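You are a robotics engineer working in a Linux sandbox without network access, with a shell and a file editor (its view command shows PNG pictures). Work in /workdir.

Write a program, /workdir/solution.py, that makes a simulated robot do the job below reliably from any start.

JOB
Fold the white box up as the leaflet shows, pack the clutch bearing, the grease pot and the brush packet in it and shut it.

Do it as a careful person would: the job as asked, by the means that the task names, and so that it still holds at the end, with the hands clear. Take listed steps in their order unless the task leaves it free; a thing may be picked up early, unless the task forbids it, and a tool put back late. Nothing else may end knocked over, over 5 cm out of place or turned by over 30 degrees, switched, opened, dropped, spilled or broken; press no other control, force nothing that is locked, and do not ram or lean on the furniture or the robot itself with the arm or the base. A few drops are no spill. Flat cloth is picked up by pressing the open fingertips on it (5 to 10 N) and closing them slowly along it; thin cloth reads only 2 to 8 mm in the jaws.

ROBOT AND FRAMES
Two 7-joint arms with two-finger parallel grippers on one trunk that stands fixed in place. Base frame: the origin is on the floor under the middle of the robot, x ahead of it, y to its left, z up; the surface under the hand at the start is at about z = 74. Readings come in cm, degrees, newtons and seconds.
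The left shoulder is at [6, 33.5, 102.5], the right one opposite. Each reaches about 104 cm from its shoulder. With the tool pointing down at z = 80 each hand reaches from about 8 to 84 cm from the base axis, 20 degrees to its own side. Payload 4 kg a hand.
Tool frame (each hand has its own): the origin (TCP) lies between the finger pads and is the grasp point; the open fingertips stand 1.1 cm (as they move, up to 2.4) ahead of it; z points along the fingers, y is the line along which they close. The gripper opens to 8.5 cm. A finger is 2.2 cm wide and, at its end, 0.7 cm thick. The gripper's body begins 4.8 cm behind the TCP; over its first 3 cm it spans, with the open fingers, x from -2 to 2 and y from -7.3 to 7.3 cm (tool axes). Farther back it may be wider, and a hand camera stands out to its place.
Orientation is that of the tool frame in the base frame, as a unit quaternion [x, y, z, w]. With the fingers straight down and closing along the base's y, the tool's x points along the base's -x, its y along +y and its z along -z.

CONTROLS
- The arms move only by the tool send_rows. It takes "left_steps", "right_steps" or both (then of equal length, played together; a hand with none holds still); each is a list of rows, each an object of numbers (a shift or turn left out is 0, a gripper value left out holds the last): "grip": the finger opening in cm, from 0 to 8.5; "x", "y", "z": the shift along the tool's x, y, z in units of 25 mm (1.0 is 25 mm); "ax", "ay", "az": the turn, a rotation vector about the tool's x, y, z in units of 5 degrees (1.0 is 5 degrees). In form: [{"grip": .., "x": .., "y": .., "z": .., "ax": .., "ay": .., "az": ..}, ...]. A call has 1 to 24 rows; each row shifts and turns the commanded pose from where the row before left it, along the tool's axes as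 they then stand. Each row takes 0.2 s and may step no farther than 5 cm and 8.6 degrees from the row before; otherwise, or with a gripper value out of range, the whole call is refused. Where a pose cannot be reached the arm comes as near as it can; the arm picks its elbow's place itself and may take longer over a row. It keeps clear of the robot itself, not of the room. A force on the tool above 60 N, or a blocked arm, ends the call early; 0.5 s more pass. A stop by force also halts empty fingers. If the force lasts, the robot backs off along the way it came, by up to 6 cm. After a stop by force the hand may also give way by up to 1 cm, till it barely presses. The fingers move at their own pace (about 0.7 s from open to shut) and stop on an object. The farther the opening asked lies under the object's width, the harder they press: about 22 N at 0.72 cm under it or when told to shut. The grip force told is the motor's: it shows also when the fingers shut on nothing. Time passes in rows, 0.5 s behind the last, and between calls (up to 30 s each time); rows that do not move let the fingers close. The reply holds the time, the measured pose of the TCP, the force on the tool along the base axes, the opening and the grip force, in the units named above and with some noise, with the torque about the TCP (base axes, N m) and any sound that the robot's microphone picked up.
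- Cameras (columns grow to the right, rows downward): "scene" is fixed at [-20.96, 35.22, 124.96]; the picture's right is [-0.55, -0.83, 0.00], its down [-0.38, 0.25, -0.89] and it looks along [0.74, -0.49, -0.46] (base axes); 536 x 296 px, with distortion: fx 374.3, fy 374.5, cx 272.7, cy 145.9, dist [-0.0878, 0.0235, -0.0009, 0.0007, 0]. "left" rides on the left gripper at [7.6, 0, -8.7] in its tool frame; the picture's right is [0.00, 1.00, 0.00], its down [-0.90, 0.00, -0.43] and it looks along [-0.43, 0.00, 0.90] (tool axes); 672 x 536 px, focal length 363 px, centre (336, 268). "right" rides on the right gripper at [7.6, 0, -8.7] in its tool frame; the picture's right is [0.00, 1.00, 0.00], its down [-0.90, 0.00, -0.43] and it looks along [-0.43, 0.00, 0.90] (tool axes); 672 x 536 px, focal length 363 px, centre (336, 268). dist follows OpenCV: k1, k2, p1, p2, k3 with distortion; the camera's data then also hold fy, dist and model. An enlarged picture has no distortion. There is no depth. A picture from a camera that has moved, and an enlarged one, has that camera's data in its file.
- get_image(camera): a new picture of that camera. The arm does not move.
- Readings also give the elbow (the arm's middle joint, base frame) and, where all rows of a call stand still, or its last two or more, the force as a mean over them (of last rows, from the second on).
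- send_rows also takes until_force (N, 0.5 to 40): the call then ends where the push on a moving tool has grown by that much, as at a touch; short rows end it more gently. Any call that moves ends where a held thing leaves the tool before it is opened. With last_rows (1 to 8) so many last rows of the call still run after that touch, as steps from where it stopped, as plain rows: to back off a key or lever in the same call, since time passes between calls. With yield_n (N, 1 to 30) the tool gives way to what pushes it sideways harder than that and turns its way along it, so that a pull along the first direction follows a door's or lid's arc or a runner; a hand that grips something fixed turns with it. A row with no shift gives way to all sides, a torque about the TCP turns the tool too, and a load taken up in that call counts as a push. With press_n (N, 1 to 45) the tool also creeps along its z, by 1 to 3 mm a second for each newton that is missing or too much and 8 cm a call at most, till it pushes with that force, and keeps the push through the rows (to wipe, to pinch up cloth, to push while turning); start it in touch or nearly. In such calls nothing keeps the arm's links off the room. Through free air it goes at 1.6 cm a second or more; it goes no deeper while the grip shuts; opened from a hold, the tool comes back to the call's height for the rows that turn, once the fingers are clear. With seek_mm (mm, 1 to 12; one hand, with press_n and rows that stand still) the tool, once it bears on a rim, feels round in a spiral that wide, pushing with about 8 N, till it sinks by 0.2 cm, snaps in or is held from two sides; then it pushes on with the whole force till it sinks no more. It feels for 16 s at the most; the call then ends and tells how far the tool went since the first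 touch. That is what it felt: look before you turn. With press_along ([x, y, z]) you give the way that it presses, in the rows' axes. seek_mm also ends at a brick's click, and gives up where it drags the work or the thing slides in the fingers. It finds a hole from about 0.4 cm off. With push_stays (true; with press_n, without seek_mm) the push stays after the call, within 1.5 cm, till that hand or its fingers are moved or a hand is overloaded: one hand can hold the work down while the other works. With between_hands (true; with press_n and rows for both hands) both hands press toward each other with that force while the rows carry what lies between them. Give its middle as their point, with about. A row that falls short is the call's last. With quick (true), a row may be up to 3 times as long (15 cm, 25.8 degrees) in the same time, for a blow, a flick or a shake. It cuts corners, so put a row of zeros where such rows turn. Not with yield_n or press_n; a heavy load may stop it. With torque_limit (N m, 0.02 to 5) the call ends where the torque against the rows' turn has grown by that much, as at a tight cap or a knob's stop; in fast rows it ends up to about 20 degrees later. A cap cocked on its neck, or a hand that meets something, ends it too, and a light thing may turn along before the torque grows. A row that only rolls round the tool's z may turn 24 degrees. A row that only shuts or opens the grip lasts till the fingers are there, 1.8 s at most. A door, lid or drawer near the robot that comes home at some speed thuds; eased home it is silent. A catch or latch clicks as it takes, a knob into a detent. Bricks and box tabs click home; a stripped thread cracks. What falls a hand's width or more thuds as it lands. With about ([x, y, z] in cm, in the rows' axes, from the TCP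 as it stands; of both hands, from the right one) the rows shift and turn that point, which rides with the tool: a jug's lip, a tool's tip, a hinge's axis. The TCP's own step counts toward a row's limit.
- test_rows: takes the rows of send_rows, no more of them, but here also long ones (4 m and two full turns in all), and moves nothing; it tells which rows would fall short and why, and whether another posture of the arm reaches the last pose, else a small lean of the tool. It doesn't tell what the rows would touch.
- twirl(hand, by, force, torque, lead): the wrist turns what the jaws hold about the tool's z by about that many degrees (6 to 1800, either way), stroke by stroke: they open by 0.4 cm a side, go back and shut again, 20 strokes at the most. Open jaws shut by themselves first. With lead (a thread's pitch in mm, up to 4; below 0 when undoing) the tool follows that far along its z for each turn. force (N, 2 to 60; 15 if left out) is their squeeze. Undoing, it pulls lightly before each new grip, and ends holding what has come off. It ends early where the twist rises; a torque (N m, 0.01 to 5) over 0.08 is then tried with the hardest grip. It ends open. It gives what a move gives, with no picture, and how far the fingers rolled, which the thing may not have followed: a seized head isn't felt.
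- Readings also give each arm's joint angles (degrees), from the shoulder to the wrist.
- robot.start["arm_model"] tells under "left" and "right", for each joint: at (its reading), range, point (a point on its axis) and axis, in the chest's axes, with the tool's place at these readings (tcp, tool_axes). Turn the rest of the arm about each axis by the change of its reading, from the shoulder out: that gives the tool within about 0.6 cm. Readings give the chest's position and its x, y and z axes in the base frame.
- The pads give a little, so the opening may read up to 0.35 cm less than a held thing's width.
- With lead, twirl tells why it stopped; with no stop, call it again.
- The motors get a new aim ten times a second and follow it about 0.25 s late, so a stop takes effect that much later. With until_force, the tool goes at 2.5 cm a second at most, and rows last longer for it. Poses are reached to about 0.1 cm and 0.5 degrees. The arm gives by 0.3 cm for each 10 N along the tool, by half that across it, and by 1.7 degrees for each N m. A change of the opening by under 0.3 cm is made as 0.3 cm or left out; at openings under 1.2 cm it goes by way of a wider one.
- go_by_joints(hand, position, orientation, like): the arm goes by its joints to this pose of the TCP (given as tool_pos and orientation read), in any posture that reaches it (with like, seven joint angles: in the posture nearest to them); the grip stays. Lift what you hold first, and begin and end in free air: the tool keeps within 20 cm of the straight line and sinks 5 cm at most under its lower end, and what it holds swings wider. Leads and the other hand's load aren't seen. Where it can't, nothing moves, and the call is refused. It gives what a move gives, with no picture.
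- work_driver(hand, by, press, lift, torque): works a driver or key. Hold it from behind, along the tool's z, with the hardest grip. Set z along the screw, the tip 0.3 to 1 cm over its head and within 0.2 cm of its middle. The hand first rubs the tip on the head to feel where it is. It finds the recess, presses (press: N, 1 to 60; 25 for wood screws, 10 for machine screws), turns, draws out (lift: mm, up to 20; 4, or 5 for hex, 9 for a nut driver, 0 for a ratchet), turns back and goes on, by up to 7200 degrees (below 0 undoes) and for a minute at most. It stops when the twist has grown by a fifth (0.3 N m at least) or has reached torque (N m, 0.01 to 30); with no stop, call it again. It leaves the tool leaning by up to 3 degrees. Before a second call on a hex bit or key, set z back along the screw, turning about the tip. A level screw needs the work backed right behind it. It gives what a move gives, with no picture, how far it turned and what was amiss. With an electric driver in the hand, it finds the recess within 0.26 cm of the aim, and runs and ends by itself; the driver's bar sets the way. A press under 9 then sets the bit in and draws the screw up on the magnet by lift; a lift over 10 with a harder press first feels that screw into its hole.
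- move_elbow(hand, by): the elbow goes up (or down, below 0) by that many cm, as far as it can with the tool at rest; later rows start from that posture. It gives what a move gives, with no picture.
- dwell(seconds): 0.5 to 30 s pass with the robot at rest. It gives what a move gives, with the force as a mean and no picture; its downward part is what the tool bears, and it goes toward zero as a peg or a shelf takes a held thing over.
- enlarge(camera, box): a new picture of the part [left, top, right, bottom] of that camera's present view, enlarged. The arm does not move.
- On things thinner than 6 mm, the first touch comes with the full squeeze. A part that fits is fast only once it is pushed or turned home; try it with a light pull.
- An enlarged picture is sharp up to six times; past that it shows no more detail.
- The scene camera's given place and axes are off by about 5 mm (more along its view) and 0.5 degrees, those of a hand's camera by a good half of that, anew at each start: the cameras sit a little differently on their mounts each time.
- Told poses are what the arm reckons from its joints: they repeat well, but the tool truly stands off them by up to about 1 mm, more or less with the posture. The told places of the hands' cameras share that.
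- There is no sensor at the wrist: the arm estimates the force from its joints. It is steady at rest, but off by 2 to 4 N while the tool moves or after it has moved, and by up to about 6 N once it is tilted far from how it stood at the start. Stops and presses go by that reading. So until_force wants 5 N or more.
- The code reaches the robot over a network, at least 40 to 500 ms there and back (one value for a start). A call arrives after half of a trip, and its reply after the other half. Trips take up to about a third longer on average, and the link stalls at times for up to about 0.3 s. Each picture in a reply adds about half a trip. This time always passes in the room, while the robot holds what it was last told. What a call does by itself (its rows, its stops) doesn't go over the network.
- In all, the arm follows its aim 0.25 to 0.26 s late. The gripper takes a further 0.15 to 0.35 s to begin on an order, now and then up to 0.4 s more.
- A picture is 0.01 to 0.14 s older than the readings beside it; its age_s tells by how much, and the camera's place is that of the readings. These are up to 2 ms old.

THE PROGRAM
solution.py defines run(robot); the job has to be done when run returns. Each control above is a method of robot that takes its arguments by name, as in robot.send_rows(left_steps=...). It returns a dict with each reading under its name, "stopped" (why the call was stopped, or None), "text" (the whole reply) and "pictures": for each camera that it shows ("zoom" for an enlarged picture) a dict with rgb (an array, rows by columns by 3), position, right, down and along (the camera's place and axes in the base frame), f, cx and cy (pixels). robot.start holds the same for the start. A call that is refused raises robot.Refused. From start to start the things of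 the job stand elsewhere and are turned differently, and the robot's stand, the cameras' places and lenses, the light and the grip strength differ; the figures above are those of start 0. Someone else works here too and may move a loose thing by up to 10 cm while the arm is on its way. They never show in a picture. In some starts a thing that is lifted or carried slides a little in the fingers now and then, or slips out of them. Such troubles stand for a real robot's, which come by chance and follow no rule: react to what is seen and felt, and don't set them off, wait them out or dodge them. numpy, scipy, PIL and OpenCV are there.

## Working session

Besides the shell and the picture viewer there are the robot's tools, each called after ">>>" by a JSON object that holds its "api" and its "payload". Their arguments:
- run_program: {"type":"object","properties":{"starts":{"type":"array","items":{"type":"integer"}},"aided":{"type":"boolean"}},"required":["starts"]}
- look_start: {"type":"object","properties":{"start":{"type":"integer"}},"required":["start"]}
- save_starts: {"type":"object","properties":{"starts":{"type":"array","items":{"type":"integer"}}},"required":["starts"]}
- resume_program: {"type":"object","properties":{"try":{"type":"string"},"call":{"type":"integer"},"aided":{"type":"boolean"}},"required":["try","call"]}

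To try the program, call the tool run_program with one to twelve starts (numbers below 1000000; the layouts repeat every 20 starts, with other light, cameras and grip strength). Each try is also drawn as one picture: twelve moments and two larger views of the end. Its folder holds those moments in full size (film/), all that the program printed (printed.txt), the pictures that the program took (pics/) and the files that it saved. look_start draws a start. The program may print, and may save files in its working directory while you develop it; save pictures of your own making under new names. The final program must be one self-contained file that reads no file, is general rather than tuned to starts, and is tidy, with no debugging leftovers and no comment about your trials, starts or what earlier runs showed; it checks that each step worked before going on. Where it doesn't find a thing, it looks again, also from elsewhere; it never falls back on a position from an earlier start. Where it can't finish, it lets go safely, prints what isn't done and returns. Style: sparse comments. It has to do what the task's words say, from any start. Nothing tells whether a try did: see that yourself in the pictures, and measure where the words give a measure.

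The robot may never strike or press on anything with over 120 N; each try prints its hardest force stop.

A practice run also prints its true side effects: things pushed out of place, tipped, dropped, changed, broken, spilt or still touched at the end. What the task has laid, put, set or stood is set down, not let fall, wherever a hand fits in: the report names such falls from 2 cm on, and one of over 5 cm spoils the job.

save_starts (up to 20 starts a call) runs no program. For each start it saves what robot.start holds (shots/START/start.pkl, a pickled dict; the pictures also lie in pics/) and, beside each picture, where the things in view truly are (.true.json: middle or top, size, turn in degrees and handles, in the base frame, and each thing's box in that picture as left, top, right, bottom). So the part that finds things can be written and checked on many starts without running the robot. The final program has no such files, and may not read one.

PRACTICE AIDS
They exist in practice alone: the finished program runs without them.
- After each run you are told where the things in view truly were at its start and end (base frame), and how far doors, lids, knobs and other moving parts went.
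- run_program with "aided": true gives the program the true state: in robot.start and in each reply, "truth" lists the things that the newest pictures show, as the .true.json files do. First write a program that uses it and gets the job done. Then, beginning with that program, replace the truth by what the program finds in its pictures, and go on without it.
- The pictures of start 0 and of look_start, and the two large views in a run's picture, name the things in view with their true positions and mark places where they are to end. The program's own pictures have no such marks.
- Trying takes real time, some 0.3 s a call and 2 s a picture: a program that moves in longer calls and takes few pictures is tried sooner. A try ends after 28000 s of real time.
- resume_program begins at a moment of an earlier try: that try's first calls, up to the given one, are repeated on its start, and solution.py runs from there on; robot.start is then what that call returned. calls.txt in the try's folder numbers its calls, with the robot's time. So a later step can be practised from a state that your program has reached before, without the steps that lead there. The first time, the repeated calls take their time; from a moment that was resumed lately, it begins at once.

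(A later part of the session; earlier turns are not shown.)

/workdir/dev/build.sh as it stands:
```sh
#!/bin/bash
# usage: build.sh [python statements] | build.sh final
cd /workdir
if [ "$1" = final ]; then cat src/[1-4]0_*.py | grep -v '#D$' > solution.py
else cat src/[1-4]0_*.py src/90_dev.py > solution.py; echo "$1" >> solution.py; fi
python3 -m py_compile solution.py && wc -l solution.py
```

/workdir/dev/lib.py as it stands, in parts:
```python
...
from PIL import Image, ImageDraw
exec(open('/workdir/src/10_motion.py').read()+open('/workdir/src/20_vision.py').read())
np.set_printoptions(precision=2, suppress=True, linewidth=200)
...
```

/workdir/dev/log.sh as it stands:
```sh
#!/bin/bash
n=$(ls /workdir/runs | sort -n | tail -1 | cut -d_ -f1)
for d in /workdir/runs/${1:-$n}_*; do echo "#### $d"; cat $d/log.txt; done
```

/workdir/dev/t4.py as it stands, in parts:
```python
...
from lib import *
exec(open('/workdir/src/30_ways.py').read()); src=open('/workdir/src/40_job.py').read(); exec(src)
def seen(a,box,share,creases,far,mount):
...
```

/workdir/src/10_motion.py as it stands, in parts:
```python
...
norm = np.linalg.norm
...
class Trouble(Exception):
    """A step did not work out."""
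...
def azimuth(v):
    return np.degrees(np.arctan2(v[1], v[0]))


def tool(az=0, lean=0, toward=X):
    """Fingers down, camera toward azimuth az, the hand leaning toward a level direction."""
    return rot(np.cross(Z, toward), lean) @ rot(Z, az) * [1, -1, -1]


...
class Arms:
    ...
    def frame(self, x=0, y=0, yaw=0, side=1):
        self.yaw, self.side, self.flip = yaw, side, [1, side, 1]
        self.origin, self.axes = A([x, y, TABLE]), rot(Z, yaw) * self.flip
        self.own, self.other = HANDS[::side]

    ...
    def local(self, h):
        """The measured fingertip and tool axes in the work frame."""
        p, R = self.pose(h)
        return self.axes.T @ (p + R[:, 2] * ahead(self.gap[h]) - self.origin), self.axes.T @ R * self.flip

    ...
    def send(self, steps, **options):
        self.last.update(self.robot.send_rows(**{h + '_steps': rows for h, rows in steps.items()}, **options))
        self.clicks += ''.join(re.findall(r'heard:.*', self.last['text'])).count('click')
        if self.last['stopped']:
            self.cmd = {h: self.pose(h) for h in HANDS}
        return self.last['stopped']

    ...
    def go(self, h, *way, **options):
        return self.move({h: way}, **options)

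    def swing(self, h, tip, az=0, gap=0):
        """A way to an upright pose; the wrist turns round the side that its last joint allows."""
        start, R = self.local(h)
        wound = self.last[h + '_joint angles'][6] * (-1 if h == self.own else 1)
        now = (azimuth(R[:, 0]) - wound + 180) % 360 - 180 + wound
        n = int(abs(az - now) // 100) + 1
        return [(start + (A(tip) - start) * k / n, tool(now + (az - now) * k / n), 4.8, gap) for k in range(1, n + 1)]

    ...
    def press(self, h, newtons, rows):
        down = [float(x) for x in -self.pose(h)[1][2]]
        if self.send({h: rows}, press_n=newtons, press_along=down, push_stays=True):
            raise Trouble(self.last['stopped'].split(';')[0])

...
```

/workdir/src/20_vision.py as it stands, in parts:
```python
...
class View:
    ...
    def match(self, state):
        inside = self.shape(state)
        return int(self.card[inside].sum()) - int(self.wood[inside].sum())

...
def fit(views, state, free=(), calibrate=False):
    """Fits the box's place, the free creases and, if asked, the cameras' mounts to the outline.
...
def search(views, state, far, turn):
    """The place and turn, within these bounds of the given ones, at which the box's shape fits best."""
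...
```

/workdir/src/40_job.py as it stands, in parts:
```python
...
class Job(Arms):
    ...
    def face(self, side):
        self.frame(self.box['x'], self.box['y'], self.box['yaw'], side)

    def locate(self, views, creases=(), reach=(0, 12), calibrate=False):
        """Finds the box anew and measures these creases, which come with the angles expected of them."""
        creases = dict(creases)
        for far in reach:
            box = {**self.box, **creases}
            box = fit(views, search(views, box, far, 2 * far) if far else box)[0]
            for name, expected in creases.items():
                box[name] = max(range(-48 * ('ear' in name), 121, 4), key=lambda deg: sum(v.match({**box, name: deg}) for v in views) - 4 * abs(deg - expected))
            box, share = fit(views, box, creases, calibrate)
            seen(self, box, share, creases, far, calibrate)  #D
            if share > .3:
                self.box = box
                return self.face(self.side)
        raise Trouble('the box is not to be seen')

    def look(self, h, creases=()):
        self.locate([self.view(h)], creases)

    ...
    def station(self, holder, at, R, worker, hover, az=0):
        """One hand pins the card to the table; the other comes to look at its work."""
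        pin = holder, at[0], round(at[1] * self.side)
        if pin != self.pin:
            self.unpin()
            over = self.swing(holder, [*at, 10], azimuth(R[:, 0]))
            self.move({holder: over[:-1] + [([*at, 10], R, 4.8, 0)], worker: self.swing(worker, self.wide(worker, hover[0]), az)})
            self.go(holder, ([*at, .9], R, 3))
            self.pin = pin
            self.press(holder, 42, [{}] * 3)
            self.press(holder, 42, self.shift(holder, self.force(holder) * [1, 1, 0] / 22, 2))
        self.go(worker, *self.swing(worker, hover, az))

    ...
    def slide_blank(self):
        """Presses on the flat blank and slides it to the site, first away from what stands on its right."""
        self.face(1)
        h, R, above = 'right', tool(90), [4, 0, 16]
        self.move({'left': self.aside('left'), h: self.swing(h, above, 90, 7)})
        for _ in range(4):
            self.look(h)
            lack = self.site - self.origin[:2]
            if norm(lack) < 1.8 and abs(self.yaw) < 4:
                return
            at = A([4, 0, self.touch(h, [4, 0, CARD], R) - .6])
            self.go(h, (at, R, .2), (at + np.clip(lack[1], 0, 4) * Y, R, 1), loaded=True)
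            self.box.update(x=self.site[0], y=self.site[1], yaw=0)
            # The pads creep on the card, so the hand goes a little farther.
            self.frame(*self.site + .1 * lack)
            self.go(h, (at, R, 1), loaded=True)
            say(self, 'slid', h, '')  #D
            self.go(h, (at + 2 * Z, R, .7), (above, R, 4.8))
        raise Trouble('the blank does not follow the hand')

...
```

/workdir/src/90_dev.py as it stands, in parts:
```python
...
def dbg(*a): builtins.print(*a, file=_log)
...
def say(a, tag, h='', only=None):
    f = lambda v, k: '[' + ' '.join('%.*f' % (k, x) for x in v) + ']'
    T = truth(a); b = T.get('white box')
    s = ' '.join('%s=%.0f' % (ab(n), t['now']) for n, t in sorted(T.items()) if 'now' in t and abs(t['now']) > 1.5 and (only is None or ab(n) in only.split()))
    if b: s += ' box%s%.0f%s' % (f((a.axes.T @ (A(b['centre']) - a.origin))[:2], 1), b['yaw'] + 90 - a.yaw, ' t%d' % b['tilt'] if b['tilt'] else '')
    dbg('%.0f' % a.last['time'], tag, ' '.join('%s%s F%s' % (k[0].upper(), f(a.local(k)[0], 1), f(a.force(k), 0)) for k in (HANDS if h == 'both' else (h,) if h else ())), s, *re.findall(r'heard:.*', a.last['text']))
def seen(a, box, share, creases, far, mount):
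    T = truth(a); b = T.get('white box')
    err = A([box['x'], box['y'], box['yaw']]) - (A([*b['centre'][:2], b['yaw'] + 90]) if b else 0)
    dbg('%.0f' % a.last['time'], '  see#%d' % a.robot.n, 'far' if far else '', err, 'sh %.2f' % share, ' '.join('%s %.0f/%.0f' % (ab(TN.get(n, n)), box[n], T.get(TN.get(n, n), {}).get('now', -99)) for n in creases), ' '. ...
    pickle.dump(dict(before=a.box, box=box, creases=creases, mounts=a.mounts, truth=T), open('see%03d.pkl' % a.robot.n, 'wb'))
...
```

View /workdir/runs/044_start16/film.png

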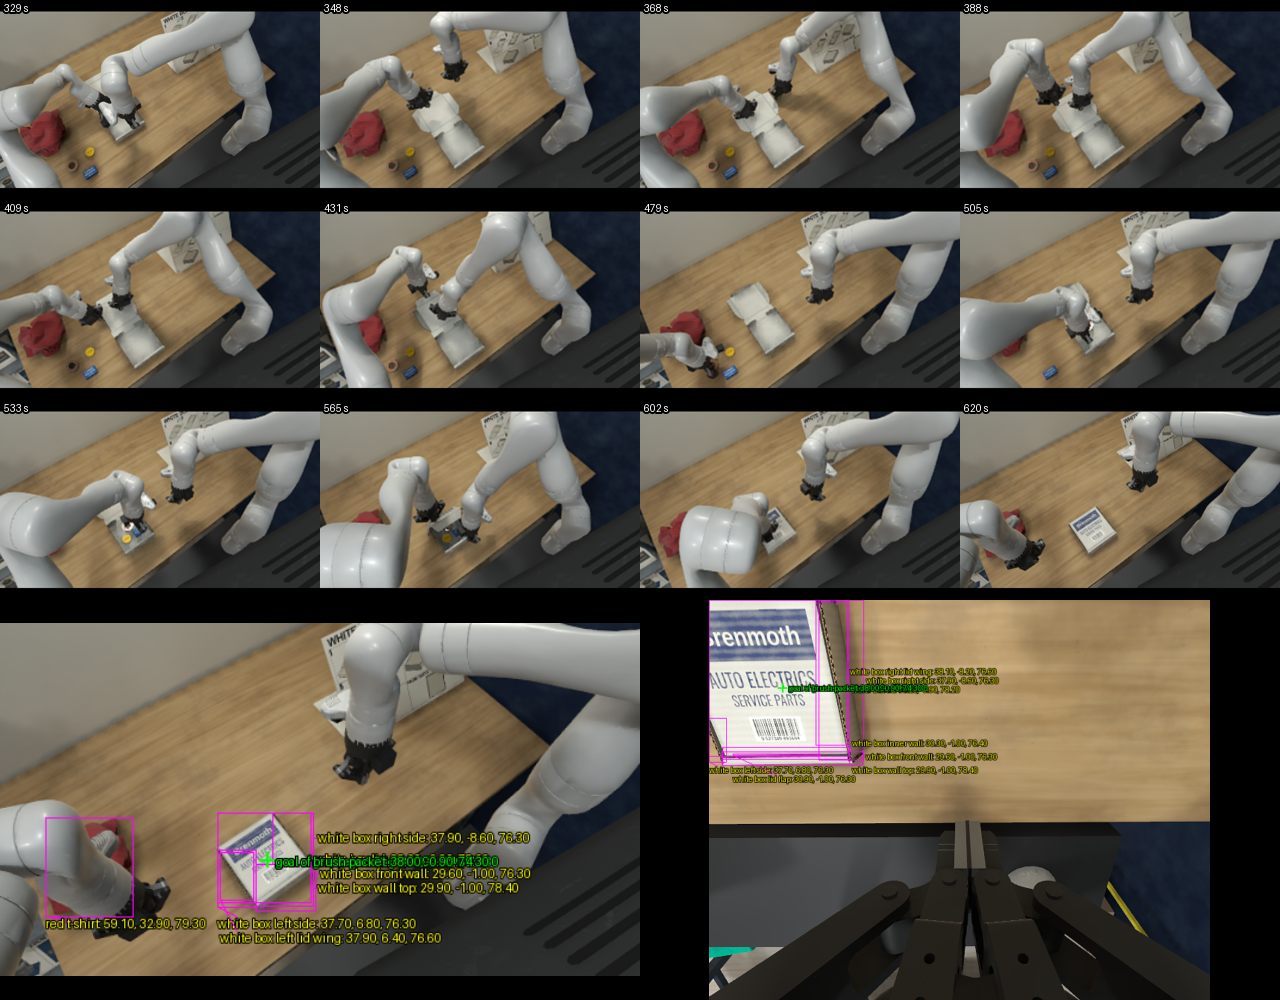

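```bash
cd /workdir && dev/build.sh "RETRIES, STOP, RESUME = 1, 99, None" && cat > dev/brief.sh <<'EOF'
#!/bin/bash
# short log: drops routine lines
n=$(ls /workdir/runs | sort -n | tail -1 | cut -d_ -f1)
for d in /workdir/runs/${1:-$n}_*; do echo "#### $d"; grep -v "left the tool\|^settled\| in -\?[0-9] \| rel \| roll [0-9]\| down \|^     items\| put \| grip " $d/log.txt | sed -E 's/ +/ /g; s/ F\[[^]]*\]( |$)/\0/' | cut -c1-170; done
EOF
chmod +x dev/brief.sh
```

```text
1049 solution.py
```

>>> {"api": "run_program", "payload": {"starts": [14,6,8], "aided": true}}

```text
start 14: the program ran to its end; ended at 288 s after 137 calls; force stops 0; side effects: spares box is still touched; picture: runs/045_start14/film.png
truly, at the start (base frame, cm): white box middle [46.1, 0.1, 74.1], turned -92.0 degrees; clutch bearing middle [38.1, 23.7, 74.9], turned -54.0 degrees; white box inside top [46.3, 0.1, 74.3], turned -92.0 degrees; grease pot middle [46.5, 22.3, 74.9], turned 89.0 degrees; brush packet middle [57.1, 21.8, 74.9], turned 11.0 degrees; white box right side middle [45.8, -9.7, 74.1], turned to 0.0 degrees (shut 90.0, open 0.0); white box right front ear middle [35.4, -9.4, 74.1], turned to -0.0 degrees (shut 90.0, open 0.0); red t-shirt middle [64.1, 52.9, 79.3], its own corners (two of the hem, then the upper outer ends) [[73.6, 50.2, 74.2], [68.7, 52.0, 74.1], [73.9, 61.1, 75.3], [71.9, 57.7, 74.4]], the middle of its top edge [61.6, 52.7, 83.3], 11% lying open; white box right back ear middle [56.0, -10.0, 74.1], turned to 0.0 degrees (shut 90.0, open 0.0); white box left side middle [46.4, 9.8, 74.1], turned to 0.0 degrees (shut 90.0, open 0.0); white box left back ear middle [56.6, 9.5, 74.1], turned to 0.0 degrees (shut 90.0, open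 0.0); white box front wall middle [35.8, 0.4, 74.1], turned to -0.0 degrees (shut 90.0, open 0.0); white box wall top middle [33.4, 0.4, 74.1], turned to 0.0 degrees (shut 90.0, open 0.0); white box back wall middle [56.4, -0.2, 74.1], turned to -0.0 degrees (shut 90.0, open 0.0); white box left front ear middle [35.9, 10.1, 74.1], turned to -0.0 degrees (shut 90.0, open 0.0); white box inner wall middle [31.0, 0.5, 74.1], turned to 0.0 degrees (shut 90.0, open 0.0)
truly, at the end (base frame, cm): white box middle [46.9, 11.7, 74.1], turned -91.0 degrees; clutch bearing middle [38.2, 32.1, 74.9], turned -55.0 degrees; white box inside top [47.1, 11.7, 74.3], turned -91.0 degrees; brush packet middle [57.2, 31.8, 74.9], turned -90.0 degrees; white box left back ear middle [55.3, 17.1, 76.6], turned to 80.2 degrees (shut 90.0, open 0.0); white box back wall middle [57.2, 11.4, 74.1], turned to 0.0 degrees (shut 90.0, open 0.0); white box right back ear middle [54.9, 5.9, 76.6], turned to 83.2 degrees (shut 90.0, open 0.0); white box left side middle [47.1, 19.7, 76.2], turned to 81.7 degrees (shut 90.0, open 0.0); white box right side middle [46.7, 3.7, 76.2], turned to 81.4 degrees (shut 90.0, open 0.0); white box left front ear middle [38.8, 17.3, 76.6], turned to 81.4 degrees (shut 90.0, open 0.0); white box inner wall middle [31.8, 12.1, 74.2], turned to 0.4 degrees (shut 90.0, open 0.0); white box right front ear middle [38.7, 6.5, 76.6], turned to 84.4 degrees (shut 90.0, open 0.0); white box front wall middle [36.6, 12.0, 74.2], turned to 0.1 degrees (shut 90.0, open 0.0); white box wall top middle [34.2, 12.0, 74.2], turned to 0.2 degrees (shut 90.0, open 0.0); white box lid middle [66.9, 11.2, 74.2], turned to -0.0 degrees (shut 90.0, open 0.0); white box left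 lid wing middle [67.4, 20.0, 74.2], turned to 0.0 degrees (shut 90.0, open 0.0)
truly, parts that move: white box right side turns from 90 (shut) to 0 (open) degrees: 0 at the start, 0 to 152.2 on the way, 81.4 at the end; white box right front ear turns from 90 (shut) to 0 (open) degrees: -0 at the start, -51 to 149 on the way, 84.4 at the end; white box right back ear turns from 90 (shut) to 0 (open) degrees: 0 at the start, -51 to 149.5 on the way, 83.2 at the end; white box left side turns from 90 (shut) to 0 (open) degrees: 0 at the start, 0 to 151.3 on the way, 81.7 at the end; white box left back ear turns from 90 (shut) to 0 (open) degrees: 0 at the start, -47.7 to 144.4 on the way, 80.2 at the end; white box front wall turns from 90 (shut) to 0 (open) degrees: -0 at the start, -0 to 12.4 on the way, 0.1 at the end; white box wall top turns from 90 (shut) to 0 (open) degrees: 0 at the start, 0 to 11.9 on the way, 0.2 at the end; white box back wall turns from 90 (shut) to 0 (open) degrees: -0 at the start, -0 to -0 on the way, 0 at the end
Trying to raise the front wall: a hand did not get there.
Trying to raise the front wall: a hand did not get there.

start 6: the program ran to its end; ended at 660 s after 295 calls; force stops 0; side effects: none; picture: runs/045_start6/film.png
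truly, at the start (base frame, cm): white box middle [47.5, -25.3, 74.1], turned -83.0 degrees; clutch bearing middle [37.9, -0.4, 74.9], turned -84.0 degrees; white box inside top [47.6, -25.3, 74.3], turned -83.0 degrees; grease pot middle [47.3, -2.1, 74.9], turned 101.0 degrees; brush packet middle [56.1, 2.4, 74.9], turned -34.0 degrees; white box right side middle [48.7, -35.0, 74.1], turned to 0.0 degrees (shut 90.0, open 0.0); white box right back ear middle [58.8, -33.6, 74.1], turned to 0.0 degrees (shut 90.0, open 0.0); white box right front ear middle [38.3, -36.3, 74.1], turned to -0.0 degrees (shut 90.0, open 0.0); white box back wall middle [57.7, -24.0, 74.1], turned to -0.0 degrees (shut 90.0, open 0.0); white box front wall middle [37.3, -26.6, 74.1], turned to -0.0 degrees (shut 90.0, open 0.0); white box wall top middle [34.9, -26.9, 74.1], turned to 0.0 degrees (shut 90.0, open 0.0); white box inner wall middle [32.5, -27.2, 74.1], turned to 0.0 degrees (shut 90.0, open 0.0); box leaflet middle [68.4, -58.0, 87.3], turned -88.0 degrees; white box right lid wing middle [68.7, -31.4, 74.1], turned to 0.0 degrees (shut 90.0, open 0.0); white box left side middle [46.2, -15.6, 74.1], turned to 0.0 degrees (shut 90.0, open 0.0); white box lid middle [67.3, -22.7, 74.1], turned to 0.0 degrees (shut 90.0, open 0.0)
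truly, at the end (base frame, cm): white box middle [37.3, 1.2, 74.1], turned -90.0 degrees; clutch bearing middle [40.2, 1.4, 75.2], turned -81.0 degrees; white box inside top [37.5, 1.2, 74.3], turned -90.0 degrees; grease pot middle [35.1, 4.7, 75.2], turned 101.0 degrees; brush packet middle [35.0, -2.0, 75.2], turned -90.0 degrees; white box left side middle [37.3, 8.9, 76.3], turned to 89.4 degrees (shut 90.0, open 0.0); white box left lid wing middle [37.5, 8.5, 76.5], turned to 87.3 degrees (shut 90.0, open 0.0); white box right side middle [37.3, -6.4, 76.3], turned to 89.2 degrees (shut 90.0, open 0.0); white box right lid wing middle [37.6, -6.0, 76.5], turned to 87.3 degrees (shut 90.0, open 0.0); white box wall top middle [29.5, 1.2, 78.4], turned to 81.2 degrees (shut 90.0, open 0.0); white box right front ear middle [29.5, -3.8, 76.3], turned to 89.5 degrees (shut 90.0, open 0.0); white box lid middle [37.8, 1.2, 78.1], turned to 91.1 degrees (shut 90.0, open 0.0); white box left back ear middle [45.1, 6.5, 76.3], turned to 90.0 degrees (shut 90.0, open 0.0); white box inner wall middle [29.8, 1.2, 76.4], turned to 97.7 degrees (shut 90.0, open 0.0); white box front wall middle [29.1, 1.2, 76.3], turned to 89.4 degrees (shut 90.0, open 0.0); white box right back ear middle [45.1, -4.0, 76.3], turned to 90.0 degrees (shut 90.0, open 0.0)
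truly, parts that move: white box right side turns from 90 (shut) to 0 (open) degrees: 0 at the start, 0 to 154.6 on the way, 89.2 at the end; white box right back ear turns from 90 (shut) to 0 (open) degrees: 0 at the start, -59.5 to 145.8 on the way, 90 at the end; white box right front ear turns from 90 (shut) to 0 (open) degrees: -0 at the start, -59.6 to 150.4 on the way, 89.5 at the end; white box back wall turns from 90 (shut) to 0 (open) degrees: -0 at the start, -0.2 to 90.6 on the way, 90.6 at the end; white box front wall turns from 90 (shut) to 0 (open) degrees: -0 at the start, -0 to 90.7 on the way, 89.4 at the end; white box wall top turns from 90 (shut) to 0 (open) degrees: 0 at the start, 0 to 98.3 on the way, 81.2 at the end; white box inner wall turns from 90 (shut) to 0 (open) degrees: 0 at the start, 0 to 108.9 on the way, 97.7 at the end; white box right lid wing turns from 90 (shut) to 0 (open) degrees: 0 at the start, 0 to 97.7 on the way, 87.3 at the end
The box is folded, packed and shut.

start 8: the program ran to its end; ended at 194 s after 112 calls; force stops 0; side effects: none; picture: runs/045_start8/film.png
truly, at the start (base frame, cm): white box middle [42.1, -10.0, 74.1], turned -59.0 degrees; clutch bearing middle [33.3, 11.1, 74.9], turned -103.0 degrees; white box inside top [42.3, -9.9, 74.3], turned -59.0 degrees; grease pot middle [41.3, 14.5, 74.9], turned 82.0 degrees; brush packet middle [48.2, 13.5, 74.9], turned 6.0 degrees; red t-shirt middle [59.1, 42.9, 79.3], its own corners (two of the hem, then the upper outer ends) [[68.6, 40.2, 74.2], [63.7, 42.0, 74.1], [68.9, 51.1, 75.3], [66.9, 47.7, 74.4]], the middle of its top edge [56.6, 42.7, 83.3], 11% lying open; white box left lid wing middle [55.1, 8.0,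 74.1], turned to 0.0 degrees (shut 90.0, open 0.0); white box left back ear middle [45.9, 3.6, 74.1], turned to 0.0 degrees (shut 90.0, open 0.0); white box right side middle [47.1, -18.4, 74.1], turned to 0.0 degrees (shut 90.0, open 0.0); white box right front ear middle [38.1, -23.7, 74.1], turned to -0.0 degrees (shut 90.0, open 0.0); white box front wall middle [33.3, -15.2, 74.1], turned to -0.0 degrees (shut 90.0, open 0.0); white box lid middle [59.3, 0.3, 74.1], turned to 0.0 degrees (shut 90.0, open 0.0); white box wall top middle [31.2, -16.5, 74.1], turned to 0.0 degrees (shut 90.0, open 0.0); white box lid flap middle [67.3, 5.0, 74.1], turned to 0.0 degrees (shut 90.0, open 0.0); white box right back ear middle [55.9, -13.1, 74.1], turned to 0.0 degrees (shut 90.0, open 0.0); white box back wall middle [51.0, -4.7, 74.1], turned to -0.0 degrees (shut 90.0, open 0.0)
truly, at the end (base frame, cm): white box middle [44.9, 1.8, 74.2], turned -75.0 degrees; clutch bearing middle [33.2, 26.1, 74.9], turned -103.0 degrees; white box inside top [45.1, 1.9, 74.3], turned -75.0 degrees; grease pot middle [41.1, 21.9, 74.9], turned 52.0 degrees; brush packet middle [50.1, 21.9, 74.9], turned -90.0 degrees; white box back wall middle [54.8, 4.4, 74.2], turned to -0.0 degrees (shut 90.0, open 0.0); white box right side middle [47.4, -7.6, 74.2], turned to 0.0 degrees (shut 90.0, open 0.0); white box right back ear middle [57.2, -5.0, 74.2], turned to 0.1 degrees (shut 90.0, open 0.0); white box left side middle [42.4, 11.3, 74.2], turned to 0.0 degrees (shut 90.0, open 0.0); white box left back ear middle [52.3, 13.8, 74.2], turned to 0.0 degrees (shut 90.0, open 0.0); white box left front ear middle [32.3, 8.6, 74.2], turned to 0.0 degrees (shut 90.0, open 0.0);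 white box front wall middle [35.0, -0.8, 74.2], turned to 0.0 degrees (shut 90.0, open 0.0); white box lid middle [64.3, 6.9, 74.1], turned to 0.0 degrees (shut 90.0, open 0.0); white box wall top middle [32.6, -1.4, 74.2], turned to -0.0 degrees (shut 90.0, open 0.0); white box right front ear middle [37.2, -10.3, 74.2], turned to 0.0 degrees (shut 90.0, open 0.0); white box right lid wing middle [66.8, -1.6, 74.2], turned to 0.0 degrees (shut 90.0, open 0.0)
truly, parts that move: white box left lid wing turns from 90 (shut) to 0 (open) degrees: 0 at the start, 0 to 0 on the way, 0 at the end; white box left back ear turns from 90 (shut) to 0 (open) degrees: 0 at the start, 0 to 0 on the way, 0 at the end; white box right side turns from 90 (shut) to 0 (open) degrees: 0 at the start, 0 to 0 on the way, 0 at the end; white box right front ear turns from 90 (shut) to 0 (open) degrees: -0 at the start, -0 to -0 on the way, 0 at the end; white box front wall turns from 90 (shut) to 0 (open) degrees: -0 at the start, -0 to -0 on the way, 0 at the end; white box lid turns from 90 (shut) to 0 (open) degrees: 0 at the start, 0 to 0 on the way, 0 at the end; white box wall top turns from 90 (shut) to 0 (open) degrees: 0 at the start, 0 to 0 on the way, -0 at the end; white box lid flap turns from 90 (shut) to 0 (open) degrees: 0 at the start, 0 to 0 on the way, 0 at the end
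Trying to make room: the clutch bearing is not in the fingers.
Trying to slide the blank clear: the blank does not follow the hand.
Trying to slide the blank clear: the blank does not follow the hand.
```

```bash
cd /workdir && dev/brief.sh
```

```text
#### /workdir/runs/045_start14
== 0 find the box and the things, call 0, t 0
20 see#7 far [ 0.04 -0.06 0.46] sh 0.95 [-0.17 -0.11 0.07 -0.19 -0.1 -0.62] [ 0.01 0.02 -0.34 -0.05 0.08 0.05]
site [46.14 12.04] blocked 26.0
== 1 make room, call 7, t 20
== 2 slide the blank clear, call 38, t 71
74 see#40 [ 0.06 -0.05 0.4 ] sh 0.94 
84 slid R[4.2 -0.1 0.4] F[-0 -5 9] box[0.4 -1.5]-2
86 see#47 [-0.02 0.03 -0.24] sh 0.90 
== 3 stand a side up, call 47, t 86
96 see#53 [-0.05 0.03 -0.22] sh 0.95 
104 in 3.00 R[0.2 11.9 0.1] F[-3 24 10] box[0.1 -0.4]0
109 arc R[0.0 9.8 3.3] F[0 -0 1] RS=18 box[0.1 -0.4]0
128 over R[0.1 4.7 1.7] F[-0 5 8] RS=152 box[0.2 -0.4]0
132 see#64 [-0.06 -0.07 -0.07] sh 0.84 RS 91/90 RFE -24/-26 RBE -26/-26 
== 4 stand a side up, call 64, t 132
143 see#72 [-0.09 -0.04 0.03] sh 0.94 
150 in 2.77 L[0.0 11.9 -0.0] F[1 25 1] box[0.1 -0.4]-0
156 arc L[-0.0 9.8 3.3] F[-0 1 -2] LS=16 RS=90 box[0.2 -0.3]-0
174 over L[0.0 4.7 1.7] F[0 5 8] LS=151 RS=90 box[0.2 -0.2]-0
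178 see#83 [-0.06 0.01 0.34] sh 0.86 LS 91/90 LFE -24/-24 LBE -24/-24 
== 5 turn the ears in, call 83, t 178
180 see#85 [-0.02 0.03 0.23] sh 0.85 
190 ear LBE=-24 LFE=82 LS=81 RBE=-26 RFE=-26 RS=90 box[0.0 -0.0]1
200 ear LBE=80 LFE=82 LS=82 RBE=-26 RFE=-26 RS=90 box[0.0 0.1]1
209 see#99 [-0.04 -0.09 0.05] sh 0.62 
220 ear LBE=80 LFE=81 LS=82 RBE=-26 RFE=84 RS=81 box[0.0 -0.1]-0
229 ear LBE=80 LFE=81 LS=82 RBE=83 RFE=84 RS=81 box[0.1 -0.1]-0
235 see#109 [ 0.02 -0.05 -0.24] sh 0.92 LFE 84/81 LBE 84/80 RFE 84/84 RBE 87/83 LS 82/82 RS 82/81 
== 6 raise the front wall, call 109, t 235
245 see#115 [-0.01 0.01 -0.33] sh 0.98 
251 in R[-18.2 -0.2 0.3] F[-10 -2 12] box[0.1 -0.0]0
256 duck R[-17.2 -0.3 1.4] F[1 1 1] box[0.1 -0.0]0
257 up R[-17.0 -0.3 2.4] F[0 1 2] box[0.1 -0.0]0
 ! off right 9.22 [67.3, 35.0, -0.7, 96.4, 0.6, 48.7, -69.5] []
259 TROUBLE a hand did not get there L[3.6 -0.1 0.7] F[-4 5 41] R[-22.7 -1.2 9.0] F[0 -1 -1] LBE=80 LFE=81 LS=82 RBE=83 RFE=84 RS=81 box[0.1 -0.0]0
274 see#131 [ 0.03 -0.02 0.5 ] sh 0.97 
280 in R[-18.3 -0.2 0.3] F[-13 -1 2] box[0.1 -0.1]-0
284 duck R[-17.8 0.0 1.3] F[-8 3 3] FW=4 IW=9 WT=10 box[0.2 -0.1]1
285 up R[-17.2 0.0 2.7] F[-7 3 1] FW=12 IW=11 WT=12 box[0.2 -0.1]1
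 ! off right 8.87 [69.7, 34.8, 3.4, 96.2, -2.4, 48.8, -66.6] []
288 TROUBLE a hand did not get there L[3.6 0.0 0.7] F[-1 2 41] R[-22.5 -1.0 9.2] F[1 -0 -0] LBE=80 LFE=81 LS=82 RBE=83 RFE=84 RS=81 box[0.2 -0.1]1
#### /workdir/runs/045_start6
== 0 find the box and the things, call 0, t 0
21 see#7 far [ 0.02 -0.03 0.32] sh 0.93 [-0.09 -0.45 -0.72 0.05 -0.28 -0.14] [-0.53 -0.24 0.33 0.2 0.08 -0.12]
site [47.52 -0.33] blocked 22.0
== 1 make room, call 7, t 21
== 2 slide the blank clear, call 38, t 79
82 see#40 [ 0.05 -0.01 0.29] sh 0.94 
95 slid R[4.1 -0.2 0.2] F[1 -4 7] box[-0.2 -3.0]1
98 see#47 [ 0.03 -0.02 -0.11] sh 0.95 
== 3 stand a side up, call 47, t 98
107 see#53 [ 0.05 -0. 0.01] sh 0.94 
116 in 3.00 L[0.1 11.9 0.0] F[0 23 5] box[0.0 -0.4]-0
121 arc L[0.1 9.8 3.3] F[-0 -0 -2] LS=15 box[0.0 -0.4]-0
141 over L[0.2 4.8 1.7] F[-1 3 9] LS=151 box[0.1 -0.4]-0
144 see#64 [0.03 0.06 0.07] sh 0.72 LS 91/90 LFE -24/-23 LBE -23/-23 
== 4 stand a side up, call 64, t 144
157 see#72 [0.04 0.03 0.19] sh 0.96 
166 in 2.77 R[-0.0 12.2 0.1] F[-1 27 5] box[0.1 0.0]-0
170 arc R[0.0 10.4 3.5] F[-0 11 3] LS=90 RS=56 box[0.1 -0.1]-0
191 over R[0.1 5.0 1.5] F[-1 7 7] LS=90 RS=155 box[0.1 -0.1]-0
194 see#83 [0.09 0. 0.24] sh 0.74 RS 100/92 RFE -36/-32 RBE -32/-32 
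== 5 turn the ears in, call 83, t 194
196 see#85 [0.02 0.02 0.23] sh 0.75 
207 ear LBE=-23 LFE=-23 LS=90 RBE=-32 RFE=84 RS=82 box[-0.0 0.1]-0
217 ear LBE=-23 LFE=-23 LS=90 RBE=81 RFE=83 RS=83 box[-0.0 0.1]-0
229 see#99 [ 0.04 0.08 -0.33] sh 0.57 
241 ear LBE=-23 LFE=84 LS=80 RBE=81 RFE=83 RS=83 box[-0.0 -0.1]0
251 ear LBE=83 LFE=84 LS=81 RBE=81 RFE=83 RS=83 box[-0.0 -0.1]0
257 see#109 [0.06 0.09 0.03] sh 0.90 LFE 84/84 LBE 83/83 RFE 84/83 RBE 83/81 LS 80/81 RS 83/83 
== 6 raise the front wall, call 109, t 257
268 see#115 [-0. 0.02 0.18] sh 0.97 
275 in L[-18.3 -0.2 0.1] F[-12 1 1] box[0.1 0.0]-0
279 duck L[-17.7 -0.1 1.3] F[-7 1 1] FW=7 IW=8 WT=8 box[0.2 0.0]-0
283 up L[-9.2 -0.3 7.5] F[-3 0 0] FW=89 IW=5 WT=6 box[0.3 -0.1]-0
286 see#122 [-0.01 0. -0.07] sh 0.91 FW 44/42 
== 7 roll the front wall over, call 122, t 286
290 see#124 [-0.05 -0.04 -0.07] sh 0.82 
303 creased L[-7.9 -0.0 3.8] F[1 -0 5] FW=84 IW=11 LFE=90 LS=89 RFE=90 RS=89 WT=92 box[0.0 -0.0]0
320 drag 0.92 L[-7.8 -0.0 1.6] F[-4 -3 19] FW=90 IW=108 LFE=90 LS=90 RFE=90 RS=90 WT=72 box[0.0 -0.0]0
322 drag 0.96 L[-7.8 -0.0 1.5] F[-4 -3 22] FW=90 IW=102 LFE=90 LS=90 RFE=90 RS=90 WT=78 box[0.0 -0.0]0
323 drag 0.96 L[-7.7 -0.0 1.4] F[-4 -4 27] FW=90 IW=101 LFE=90 LS=90 RFE=90 RS=90 WT=80 box[0.0 -0.0]0 heard: click, click
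328 see#140 [ 0.02 -0.04 0.01] sh 0.71 FW 89/89 
== 8 bring the lid within reach, call 140, t 328
345 see#149 [-0.12 0.09 -0.16] sh 0.58 
== 9 fold a wing, call 149, t 345
356 see#155 [ 0.03 -0.1 0.07] sh 0.79 
366 in 3.00 L[20.1 10.8 -0.0] F[-0 22 4] box[0.1 -0.1]-0
370 arc L[20.0 9.1 2.6] F[1 0 -1] LLW=14 LS=90 RS=90 box[0.1 -0.1]-0
380 over L[20.1 7.5 2.8] F[-0 5 2] LLW=92 LS=90 RS=90 box[0.1 -0.1]-0
383 see#166 [ 0.02 -0.01 -0.01] sh 0.79 LLW 51/50 
== 10 fold a wing, call 166, t 383
396 see#174 [-0.01 0.01 -0.24] sh 0.63 
406 in 2.75 R[20.0 11.0 0.1] F[-2 26 5] box[0.0 0.0]0
410 arc R[20.1 9.8 2.7] F[0 12 2] LLW=50 LS=90 RLW=51 RS=90 box[0.0 0.0]0
419 over R[20.1 7.5 2.8] F[-0 6 2] LLW=50 LS=90 RLW=96 RS=90 box[0.0 0.0]0
422 see#185 [ 0.03 0.05 -0.26] sh 0.63 RLW 53/53 
== 11 fold the flap, call 185, t 422
438 see#193 [ 0.05 0.04 -0.21] sh 0.93 
447 in 3.00 R[31.2 -0.1 0.9] F[24 -3 2] box[-0.0 0.0]0
451 arc R[29.5 -0.0 2.7] F[-0 1 0] LLW=50 LS=90 LF=22 RLW=53 RS=90 box[-0.1 0.0]0
466 over R[25.2 -0.0 0.8] F[1 2 3] LLW=50 LS=90 LF=168 RLW=53 RS=90 box[-0.0 0.0]0
470 see#204 [ 0.05 0.05 -0.4 ] sh 0.83 LF 100/100 
== 12 set the tray straight, call 204, t 470
488 see#213 [-0.23 0.08 0.04] sh 0.69 
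== 13 pack the clutch bearing, call 213, t 488
512 see#227 [-0.06 0.01 -0.01] sh 0.85 
== 14 pack the grease pot, call 227, t 512
536 see#241 [-0.09 -0.01 -0.01] sh 0.79 
== 15 pack the brush packet, call 241, t 536
560 see#255 [-0.08 0. -0.03] sh 0.89 
== 16 shut the lid, call 255, t 560
589 lifted R[16.0 16.0 16.2] F[1 -0 -0] BW=32 RLW=53 box[-0.0 0.1]0
598 up L[-7.9 -4.1 2.1] F[-1 -0 -0] R[2.9 2.3 14.1] F[2 3 2] BW=91 LLW=50 LS=90 lid=31 LF=100 RLW=53 box[-0.0 0.1]0
606 near L[-0.8 -11.8 11.1] F[-1 -0 -1] R[1.6 6.0 12.8] F[3 2 -0] BW=91 LLW=50 LS=90 lid=30 LF=100 RLW=53 RS=89 box[-0.1 0.1]0
608 squeezed L[-1.3 -8.1 10.4] F[-2 -2 -2] R[0.7 4.6 12.1] F[4 7 1] BW=91 LLW=96 LS=90 lid=35 LF=100 RLW=98 RS=89 box[0.1 -0.2]1
621 unroll R[-2.0 3.6 8.6] F[1 3 1] BW=91 LLW=87 lid=67 LF=100 RLW=87 RS=89 box[-0.5 -1.5]0
648 see#290 [ 0.07 -0.98 0.13] sh 0.32 lid 88/91 
660 END IW=98 LBE=90 LFE=90 LLW=87 LS=89 lid=91 LF=100 RFE=90 RLW=87 RS=89 WT=81 box[-0.1 1.0]-0
#### /workdir/runs/045_start8
== 0 find the box and the things, call 0, t 0
20 see#7 far [-0.01 0.09 -0.18] sh 0.94 [-0.12 -0.22 0.16 0.21 -0.3 0.12] [-0.3 -0. 0.32 0.09 -0.08 0.14]
site [45.09 2.09] blocked 0.0
== 1 make room, call 7, t 20
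63 TROUBLE the clutch bearing is not in the fingers L[33.2 11.1 0.3] F[-0 1 -3] R[32.0 -19.9 30.0] F[0 -0 -1] box[42.1 -10.0]31
== 2 slide the blank clear, call 50, t 90
94 see#52 [-0.01 0.08 -0.22] sh 0.92 
105 slid R[4.1 -0.2 0.3] F[-2 -6 13] box[-1.9 -2.9]18
108 see#60 [ 1.95 1.87 -14.05] sh 0.05 
108 see#60 far [-0.07 0.09 -0.32] sh 0.95 
116 slid R[3.8 0.2 0.3] F[-5 -0 9] box[-1.0 -0.4]16
119 see#67 [-0.01 0.03 0.1 ] sh 0.88 
128 slid R[3.9 0.3 0.3] F[-3 2 9] box[-0.7 -0.3]16
130 see#74 [-0.07 0.03 -0.34] sh 0.92 
138 slid R[4.0 0.3 0.4] F[-1 2 8] box[-0.4 -0.3]15
142 TROUBLE the blank does not follow the hand L[-13.2 21.9 14.0] F[1 1 -3] R[4.0 0.0 15.9] F[0 -0 -1] box[-0.4 -0.4]15
154 see#88 [-0.07 0.01 0.22] sh 0.93 
162 slid R[4.0 0.4 0.4] F[-1 3 8] box[-0.4 -0.2]15
164 see#94 [-0.04 0.06 0.15] sh 0.94 
171 slid R[4.0 0.2 0.4] F[-1 1 9] box[-0.3 -0.3]15
174 see#100 [-0.1 0.08 0. ] sh 0.93 
181 slid R[4.0 0.3 0.4] F[-2 3 8] box[-0.3 -0.3]15
184 see#106 [-0.03 0.03 -0.2 ] sh 0.92 
192 slid R[4.0 0.3 0.4] F[-2 2 7] box[-0.2 -0.2]15
194 TROUBLE the blank does not follow the hand L[-13.1 22.0 14.0] F[-1 0 -2] R[4.1 -0.0 16.0] F[-0 0 -1] box[-0.2 -0.3]15
```

```bash
cd /workdir && grep -A14 "== 6" runs/045_start14/log.txt | cut -c1-200; grep -A16 "== 1 " runs/045_start8/log.txt | cut -c1-200; grep -h " in -\?[0-9]" runs/045_start14/log.txt runs/045_start6/log.txt | cut -c1-100; sed -n '116,126p' runs/045_start14/calls.txt
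```

```text
== 6 raise the front wall, call 109, t 235
245   see#115  [-0.01  0.01 -0.33] sh 0.98  
251 in R[-18.2 -0.2 0.3] F[-10 -2 12]  box[0.1 -0.0]0
256 duck R[-17.2 -0.3 1.4] F[1 1 1]  box[0.1 -0.0]0
257 up R[-17.0 -0.3 2.4] F[0 1 2]  box[0.1 -0.0]0
  ! off right 9.22 [67.3, 35.0, -0.7, 96.4, 0.6, 48.7, -69.5] []
259 TROUBLE a hand did not get there L[3.6 -0.1 0.7] F[-4 5 41] R[-22.7 -1.2 9.0] F[0 -1 -1] LBE=80 LFE=81 LS=82 RBE=83 RFE=84 RS=81 box[0.1 -0.0]0
274   see#131  [ 0.03 -0.02  0.5 ] sh 0.97  
280 in R[-18.3 -0.2 0.3] F[-13 -1 2]  box[0.1 -0.1]-0
284 duck R[-17.8 0.0 1.3] F[-8 3 3] FW=4 IW=9 WT=10 box[0.2 -0.1]1
285 up R[-17.2 0.0 2.7] F[-7 3 1] FW=12 IW=11 WT=12 box[0.2 -0.1]1
  ! off right 8.87 [69.7, 34.8, 3.4, 96.2, -2.4, 48.8, -66.6] []
288 TROUBLE a hand did not get there L[3.6 0.0 0.7] F[-1 2 41] R[-22.5 -1.0 9.2] F[1 -0 -0] LBE=80 LFE=81 LS=82 RBE=83 RFE=84 RS=81 box[0.2 -0.1]1
== 1 make room, call 7, t 20
     items#10 bearing[-0.02 -0.03] pot[-0.21  0.16] packet[0.02 0.11]
31 grip grease pot 3.96 L[41.1 14.7 0.5] F[1 0 -2]  box[42.1 -10.0]31
39 put grease pot z 0.51 L[41.1 22.1 8.0] F[-1 2 -4]  box[42.1 -10.0]31
     items#20 pot[-0.36  0.75] packet[-0.18 -0.04]
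47 grip brush packet 3.36 L[48.0 13.4 0.4] F[-0 1 -3]  box[42.1 -10.0]31
56 put brush packet z 0.37 L[50.1 22.1 7.9] F[-1 -0 -1]  box[42.1 -10.0]31
     items#30 bearing[-0.08 -0.03] packet[ 0.07 -0.66]
63 grip clutch bearing 4.68 L[33.2 11.1 0.3] F[-0 1 -3]  box[42.1 -10.0]31
63 TROUBLE the clutch bearing is not in the fingers L[33.2 11.1 0.3] F[-0 1 -3] R[32.0 -19.9 30.0] F[0 -0 -1]  box[42.1 -10.0]31
     items#40 bearing[-0.04 -0.27] packet[ 0.01 -0.66]
     items#42 bearing[-0.04 -0.03] pot[-0.08  0.56]
82 grip clutch bearing 5.07 L[41.0 13.2 0.4] F[0 1 -1]  box[42.1 -10.0]31
90 put clutch bearing z 0.42 L[33.0 26.0 8.0] F[1 -0 -2]  box[42.1 -10.0]31
== 2 slide the blank clear, call 50, t 90
94   see#52  [-0.01  0.08 -0.22] sh 0.92  
  ! stopped stopped in row 6 (right hand): the held thing left the tool; the commanded pose is now the measured one
103 in 1 R[-0.0 12.3 0.0] F[-3 13 6]  box[0.0 0.0]0
104 in 3.00 R[0.2 11.9 0.1] F[-3 24 10]  box[0.1 -0.4]0
149 in 1 L[0.0 12.4 -0.0] F[1 15 -1]  box[0.1 0.0]-0
150 in 2.77 L[0.0 11.9 -0.0] F[1 25 1]  box[0.1 -0.4]-0
115 in -1 L[0.0 12.4 -0.0] F[-1 12 3]  box[-0.1 0.0]-0
116 in 3.00 L[0.1 11.9 0.0] F[0 23 5]  box[0.0 -0.4]-0
164 in 0 R[-0.1 12.3 0.1] F[-1 14 3]  box[-0.0 0.0]-0
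166 in 2.77 R[-0.0 12.2 0.1] F[-1 27 5]  box[0.1 0.0]-0
365 in 0 L[20.0 11.1 -0.0] F[-0 12 5]  box[-0.0 0.1]-0
366 in 3.00 L[20.1 10.8 -0.0] F[-0 22 4]  box[0.1 -0.1]-0
404 in -1 R[20.0 11.1 0.0] F[-0 14 3]  box[0.0 0.0]0
406 in 2.75 R[20.0 11.0 0.1] F[-2 26 5]  box[0.0 0.0]0
445 in -1 R[31.5 -0.1 0.3] F[12 -2 -0]  box[-0.0 0.0]0
447 in 3.00 R[31.2 -0.1 0.9] F[24 -3 2]  box[-0.0 0.0]0
116 247.6 s send_rows
117 249.7 s send_rows
118 251.3 s send_rows
119 255.8 s send_rows
120 256.8 s send_rows
121 259.2 s send_rows
122 260.5 s send_rows
123 262.5 s send_rows
124 264.1 s send_rows
125 266.3 s send_rows
126 268.3 s send_rows
```

```bash
cd /workdir && python3 - <<'EOF'
p='src/10_motion.py'; s=open(p).read()
s=s.replace("        if self.last['stopped']:\n            self.cmd","        notes(self)  #D\n        if self.last['stopped']:\n            self.cmd")
open(p,'w').write(s)
p='src/90_dev.py'; s=open(p).read()
s+='''def notes(a):
    odd = [l for l in a.last['text'].split('\\n') if l.strip() and not re.match(r'(left|right)_|(left|right) joints allow|chest|time:|heard|stopped in|truth|picture', l)]
    if odd: dbg('  note#%d' % a.robot.n, ' | '.join(odd)[:300])
'''
open(p,'w').write(s)
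p='src/40_job.py'; s=open(p).read()
def cut(a,b,new=''):
    global s
    i=s.index(a); j=s.index(b,i); s=s[:i]+new+s[j:]
cut("        creases = dict(creases)\n","    def look(self",'''        creases, best = dict(creases), (.3, None)
        for far in reach:
            box = {**self.box, **creases}
            box = fit(views, search(views, box, far, 2 * far) if far else box)[0]
            for name, expected in creases.items():
                angles = range(-48 * ('ear' in name), 121, 4)
                box[name] = max(angles, key=lambda deg: sum(v.match({**box, name: deg}) for v in views) - 4 * abs(deg - expected))
            box, share = fit(views, box, creases, calibrate)
            seen(self, box, share, creases, far, calibrate)  #D
            best = max(best, (share, box), key=lambda b: b[0])
            if share > .55:
                break
        if not best[1]:
            raise Trouble('the box is not to be seen')
        self.box = best[1]
        self.face(self.side)

''')
s=s.replace("reach=(0, 12), calibrate","reach=(0, 3, 12), calibrate")
s=s.replace("self.press(holder, 42,","self.press(holder, 45,")
cut("            self.box.update(x=self.site[0], y=self.site[1], yaw=0)\n","            say(self, 'slid'",'''            # The card creeps under the fingertips and turns with them only while it slides, so the way is made longer.
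            strokes = 2 * int(np.ceil(max(0, abs(self.yaw) * 1.3 - norm(lack) - 3) / 12))
            self.box.update(x=self.site[0], y=self.site[1], yaw=0)
            self.frame(*self.site + .1 * lack)
            start, turn = self.local(h)[0], azimuth(self.local(h)[1][:, 0]) - 90
            way = [(at + (start - at) * [k, k, 0] + 3 * (-1) ** i * X * (k > 0), tool(90 + turn * k), 1) for i, k in enumerate(np.linspace(1, 0, strokes + 2)[1:])]
            self.go(h, *way, loaded=True)
''')
s=s.replace("self.swing(h, above, 90, 7)","self.swing(h, above, 90, 8)")
open(p,'w').write(s)
EOF
dev/build.sh "RETRIES, STOP, RESUME = 0, 7, '/workdir/runs/045_start14/step06.pkl'"
```

```text
1060 solution.py
```

>>> {"api": "resume_program", "payload": {"try": "045_start14", "call": 109, "aided": true}}

```text
start 14: the program ran to its end; ended at 256 s after 12 calls; force stops 0; side effects: spares box is still touched; picture: runs/046_start14/film.png
truly, at the start (base frame, cm): white box middle [46.1, 0.1, 74.1], turned -92.0 degrees; clutch bearing middle [38.1, 23.7, 74.9], turned -54.0 degrees; white box inside top [46.3, 0.1, 74.3], turned -92.0 degrees; grease pot middle [46.5, 22.3, 74.9], turned 89.0 degrees; brush packet middle [57.1, 21.8, 74.9], turned 11.0 degrees; white box right side middle [45.8, -9.7, 74.1], turned to 0.0 degrees (shut 90.0, open 0.0); white box right front ear middle [35.4, -9.4, 74.1], turned to -0.0 degrees (shut 90.0, open 0.0); red t-shirt middle [64.1, 52.9, 79.3], its own corners (two of the hem, then the upper outer ends) [[73.6, 50.2, 74.2], [68.7, 52.0, 74.1], [73.9, 61.1, 75.3], [71.9, 57.7, 74.4]], the middle of its top edge [61.6, 52.7, 83.3], 11% lying open; white box right back ear middle [56.0, -10.0,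 74.1], turned to 0.0 degrees (shut 90.0, open 0.0); white box left side middle [46.4, 9.8, 74.1], turned to 0.0 degrees (shut 90.0, open 0.0); white box left back ear middle [56.6, 9.5, 74.1], turned to 0.0 degrees (shut 90.0, open 0.0); white box front wall middle [35.8, 0.4, 74.1], turned to -0.0 degrees (shut 90.0, open 0.0); white box wall top middle [33.4, 0.4, 74.1], turned to 0.0 degrees (shut 90.0, open 0.0); white box back wall middle [56.4, -0.2, 74.1], turned to -0.0 degrees (shut 90.0, open 0.0); white box left front ear middle [35.9, 10.1, 74.1], turned to -0.0 degrees (shut 90.0, open 0.0); white box inner wall middle [31.0, 0.5, 74.1], turned to 0.0 degrees (shut 90.0, open 0.0)
truly, at the end (base frame, cm): white box middle [46.9, 11.7, 74.1], turned -91.0 degrees; clutch bearing middle [38.2, 32.1, 74.9], turned -55.0 degrees; white box inside top [47.0, 11.7, 74.3], turned -91.0 degrees; brush packet middle [57.2, 31.8, 74.9], turned -90.0 degrees; white box left back ear middle [55.2, 17.1, 76.6], turned to 80.2 degrees (shut 90.0, open 0.0); white box back wall middle [57.1, 11.5, 74.1], turned to 0.0 degrees (shut 90.0, open 0.0); white box right back ear middle [54.8, 5.9, 76.6], turned to 83.2 degrees (shut 90.0, open 0.0); white box left side middle [47.0, 19.7, 76.2], turned to 81.7 degrees (shut 90.0, open 0.0); white box right side middle [46.7, 3.8, 76.2], turned to 81.4 degrees (shut 90.0, open 0.0); white box left front ear middle [38.8, 17.3, 76.6], turned to 81.4 degrees (shut 90.0, open 0.0); white box inner wall middle [31.7, 12.1, 74.2], turned to 0.6 degrees (shut 90.0, open 0.0); white box right front ear middle [38.6, 6.6, 76.6], turned to 84.4 degrees (shut 90.0, open 0.0); white box front wall middle [36.6, 12.0, 74.1], turned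 to -0.0 degrees (shut 90.0, open 0.0); white box wall top middle [34.1, 12.0, 74.2], turned to 0.4 degrees (shut 90.0, open 0.0); white box lid middle [66.9, 11.2, 74.2], turned to -0.0 degrees (shut 90.0, open 0.0); white box left lid wing middle [67.4, 20.0, 74.2], turned to 0.0 degrees (shut 90.0, open 0.0)
truly, parts that move: white box right side turns from 90 (shut) to 0 (open) degrees: 0 at the start, 0 to 152.2 on the way, 81.4 at the end; white box right front ear turns from 90 (shut) to 0 (open) degrees: -0 at the start, -51 to 149 on the way, 84.4 at the end; white box right back ear turns from 90 (shut) to 0 (open) degrees: 0 at the start, -51 to 149.5 on the way, 83.2 at the end; white box left side turns from 90 (shut) to 0 (open) degrees: 0 at the start, 0 to 151.3 on the way, 81.7 at the end; white box left back ear turns from 90 (shut) to 0 (open) degrees: 0 at the start, -47.7 to 144.4 on the way, 80.2 at the end; white box front wall turns from 90 (shut) to 0 (open) degrees: -0 at the start, -0 to 13 on the way, -0 at the end; white box wall top turns from 90 (shut) to 0 (open) degrees: 0 at the start, 0 to 9.5 on the way, 0.4 at the end; white box back wall turns from 90 (shut) to 0 (open) degrees: -0 at the start, -0 to -0 on the way, 0 at the end
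Trying to raise the front wall: a hand did not get there.
```

```bash
cd /workdir && sh dev/log.sh
```

```text
#### /workdir/runs/046_start14
== 6 raise the front wall, call 109, t 236
243   see#115  [-0.04 -0.02 -0.31] sh 0.98  
249 in R[-18.3 -0.3 0.2] F[-10 -2 3]  box[0.0 -0.1]0
253 duck R[-17.8 -0.0 1.3] F[-6 4 2] FW=7 IW=7 WT=8 box[0.1 -0.1]0
  note#120 right hand out of reach, approached as far as the arm can: row 3 (row 3: the arm would meet the other arm; short by 0.6 cm and 0.0 degrees)
254 up R[-17.4 -0.1 2.4] F[-5 4 0] FW=13 IW=8 WT=10 box[0.1 -0.1]0
  ! off right 9.37 [67.4, 35.0, -0.7, 96.6, 0.6, 48.2, -69.6] []
256 TROUBLE a hand did not get there L[3.6 -0.1 0.7] F[-3 3 43] R[-22.8 -1.1 8.9] F[-0 -1 1] LBE=80 LFE=81 LS=82 RBE=83 RFE=84 RS=81 box[0.2 -0.1]0
```

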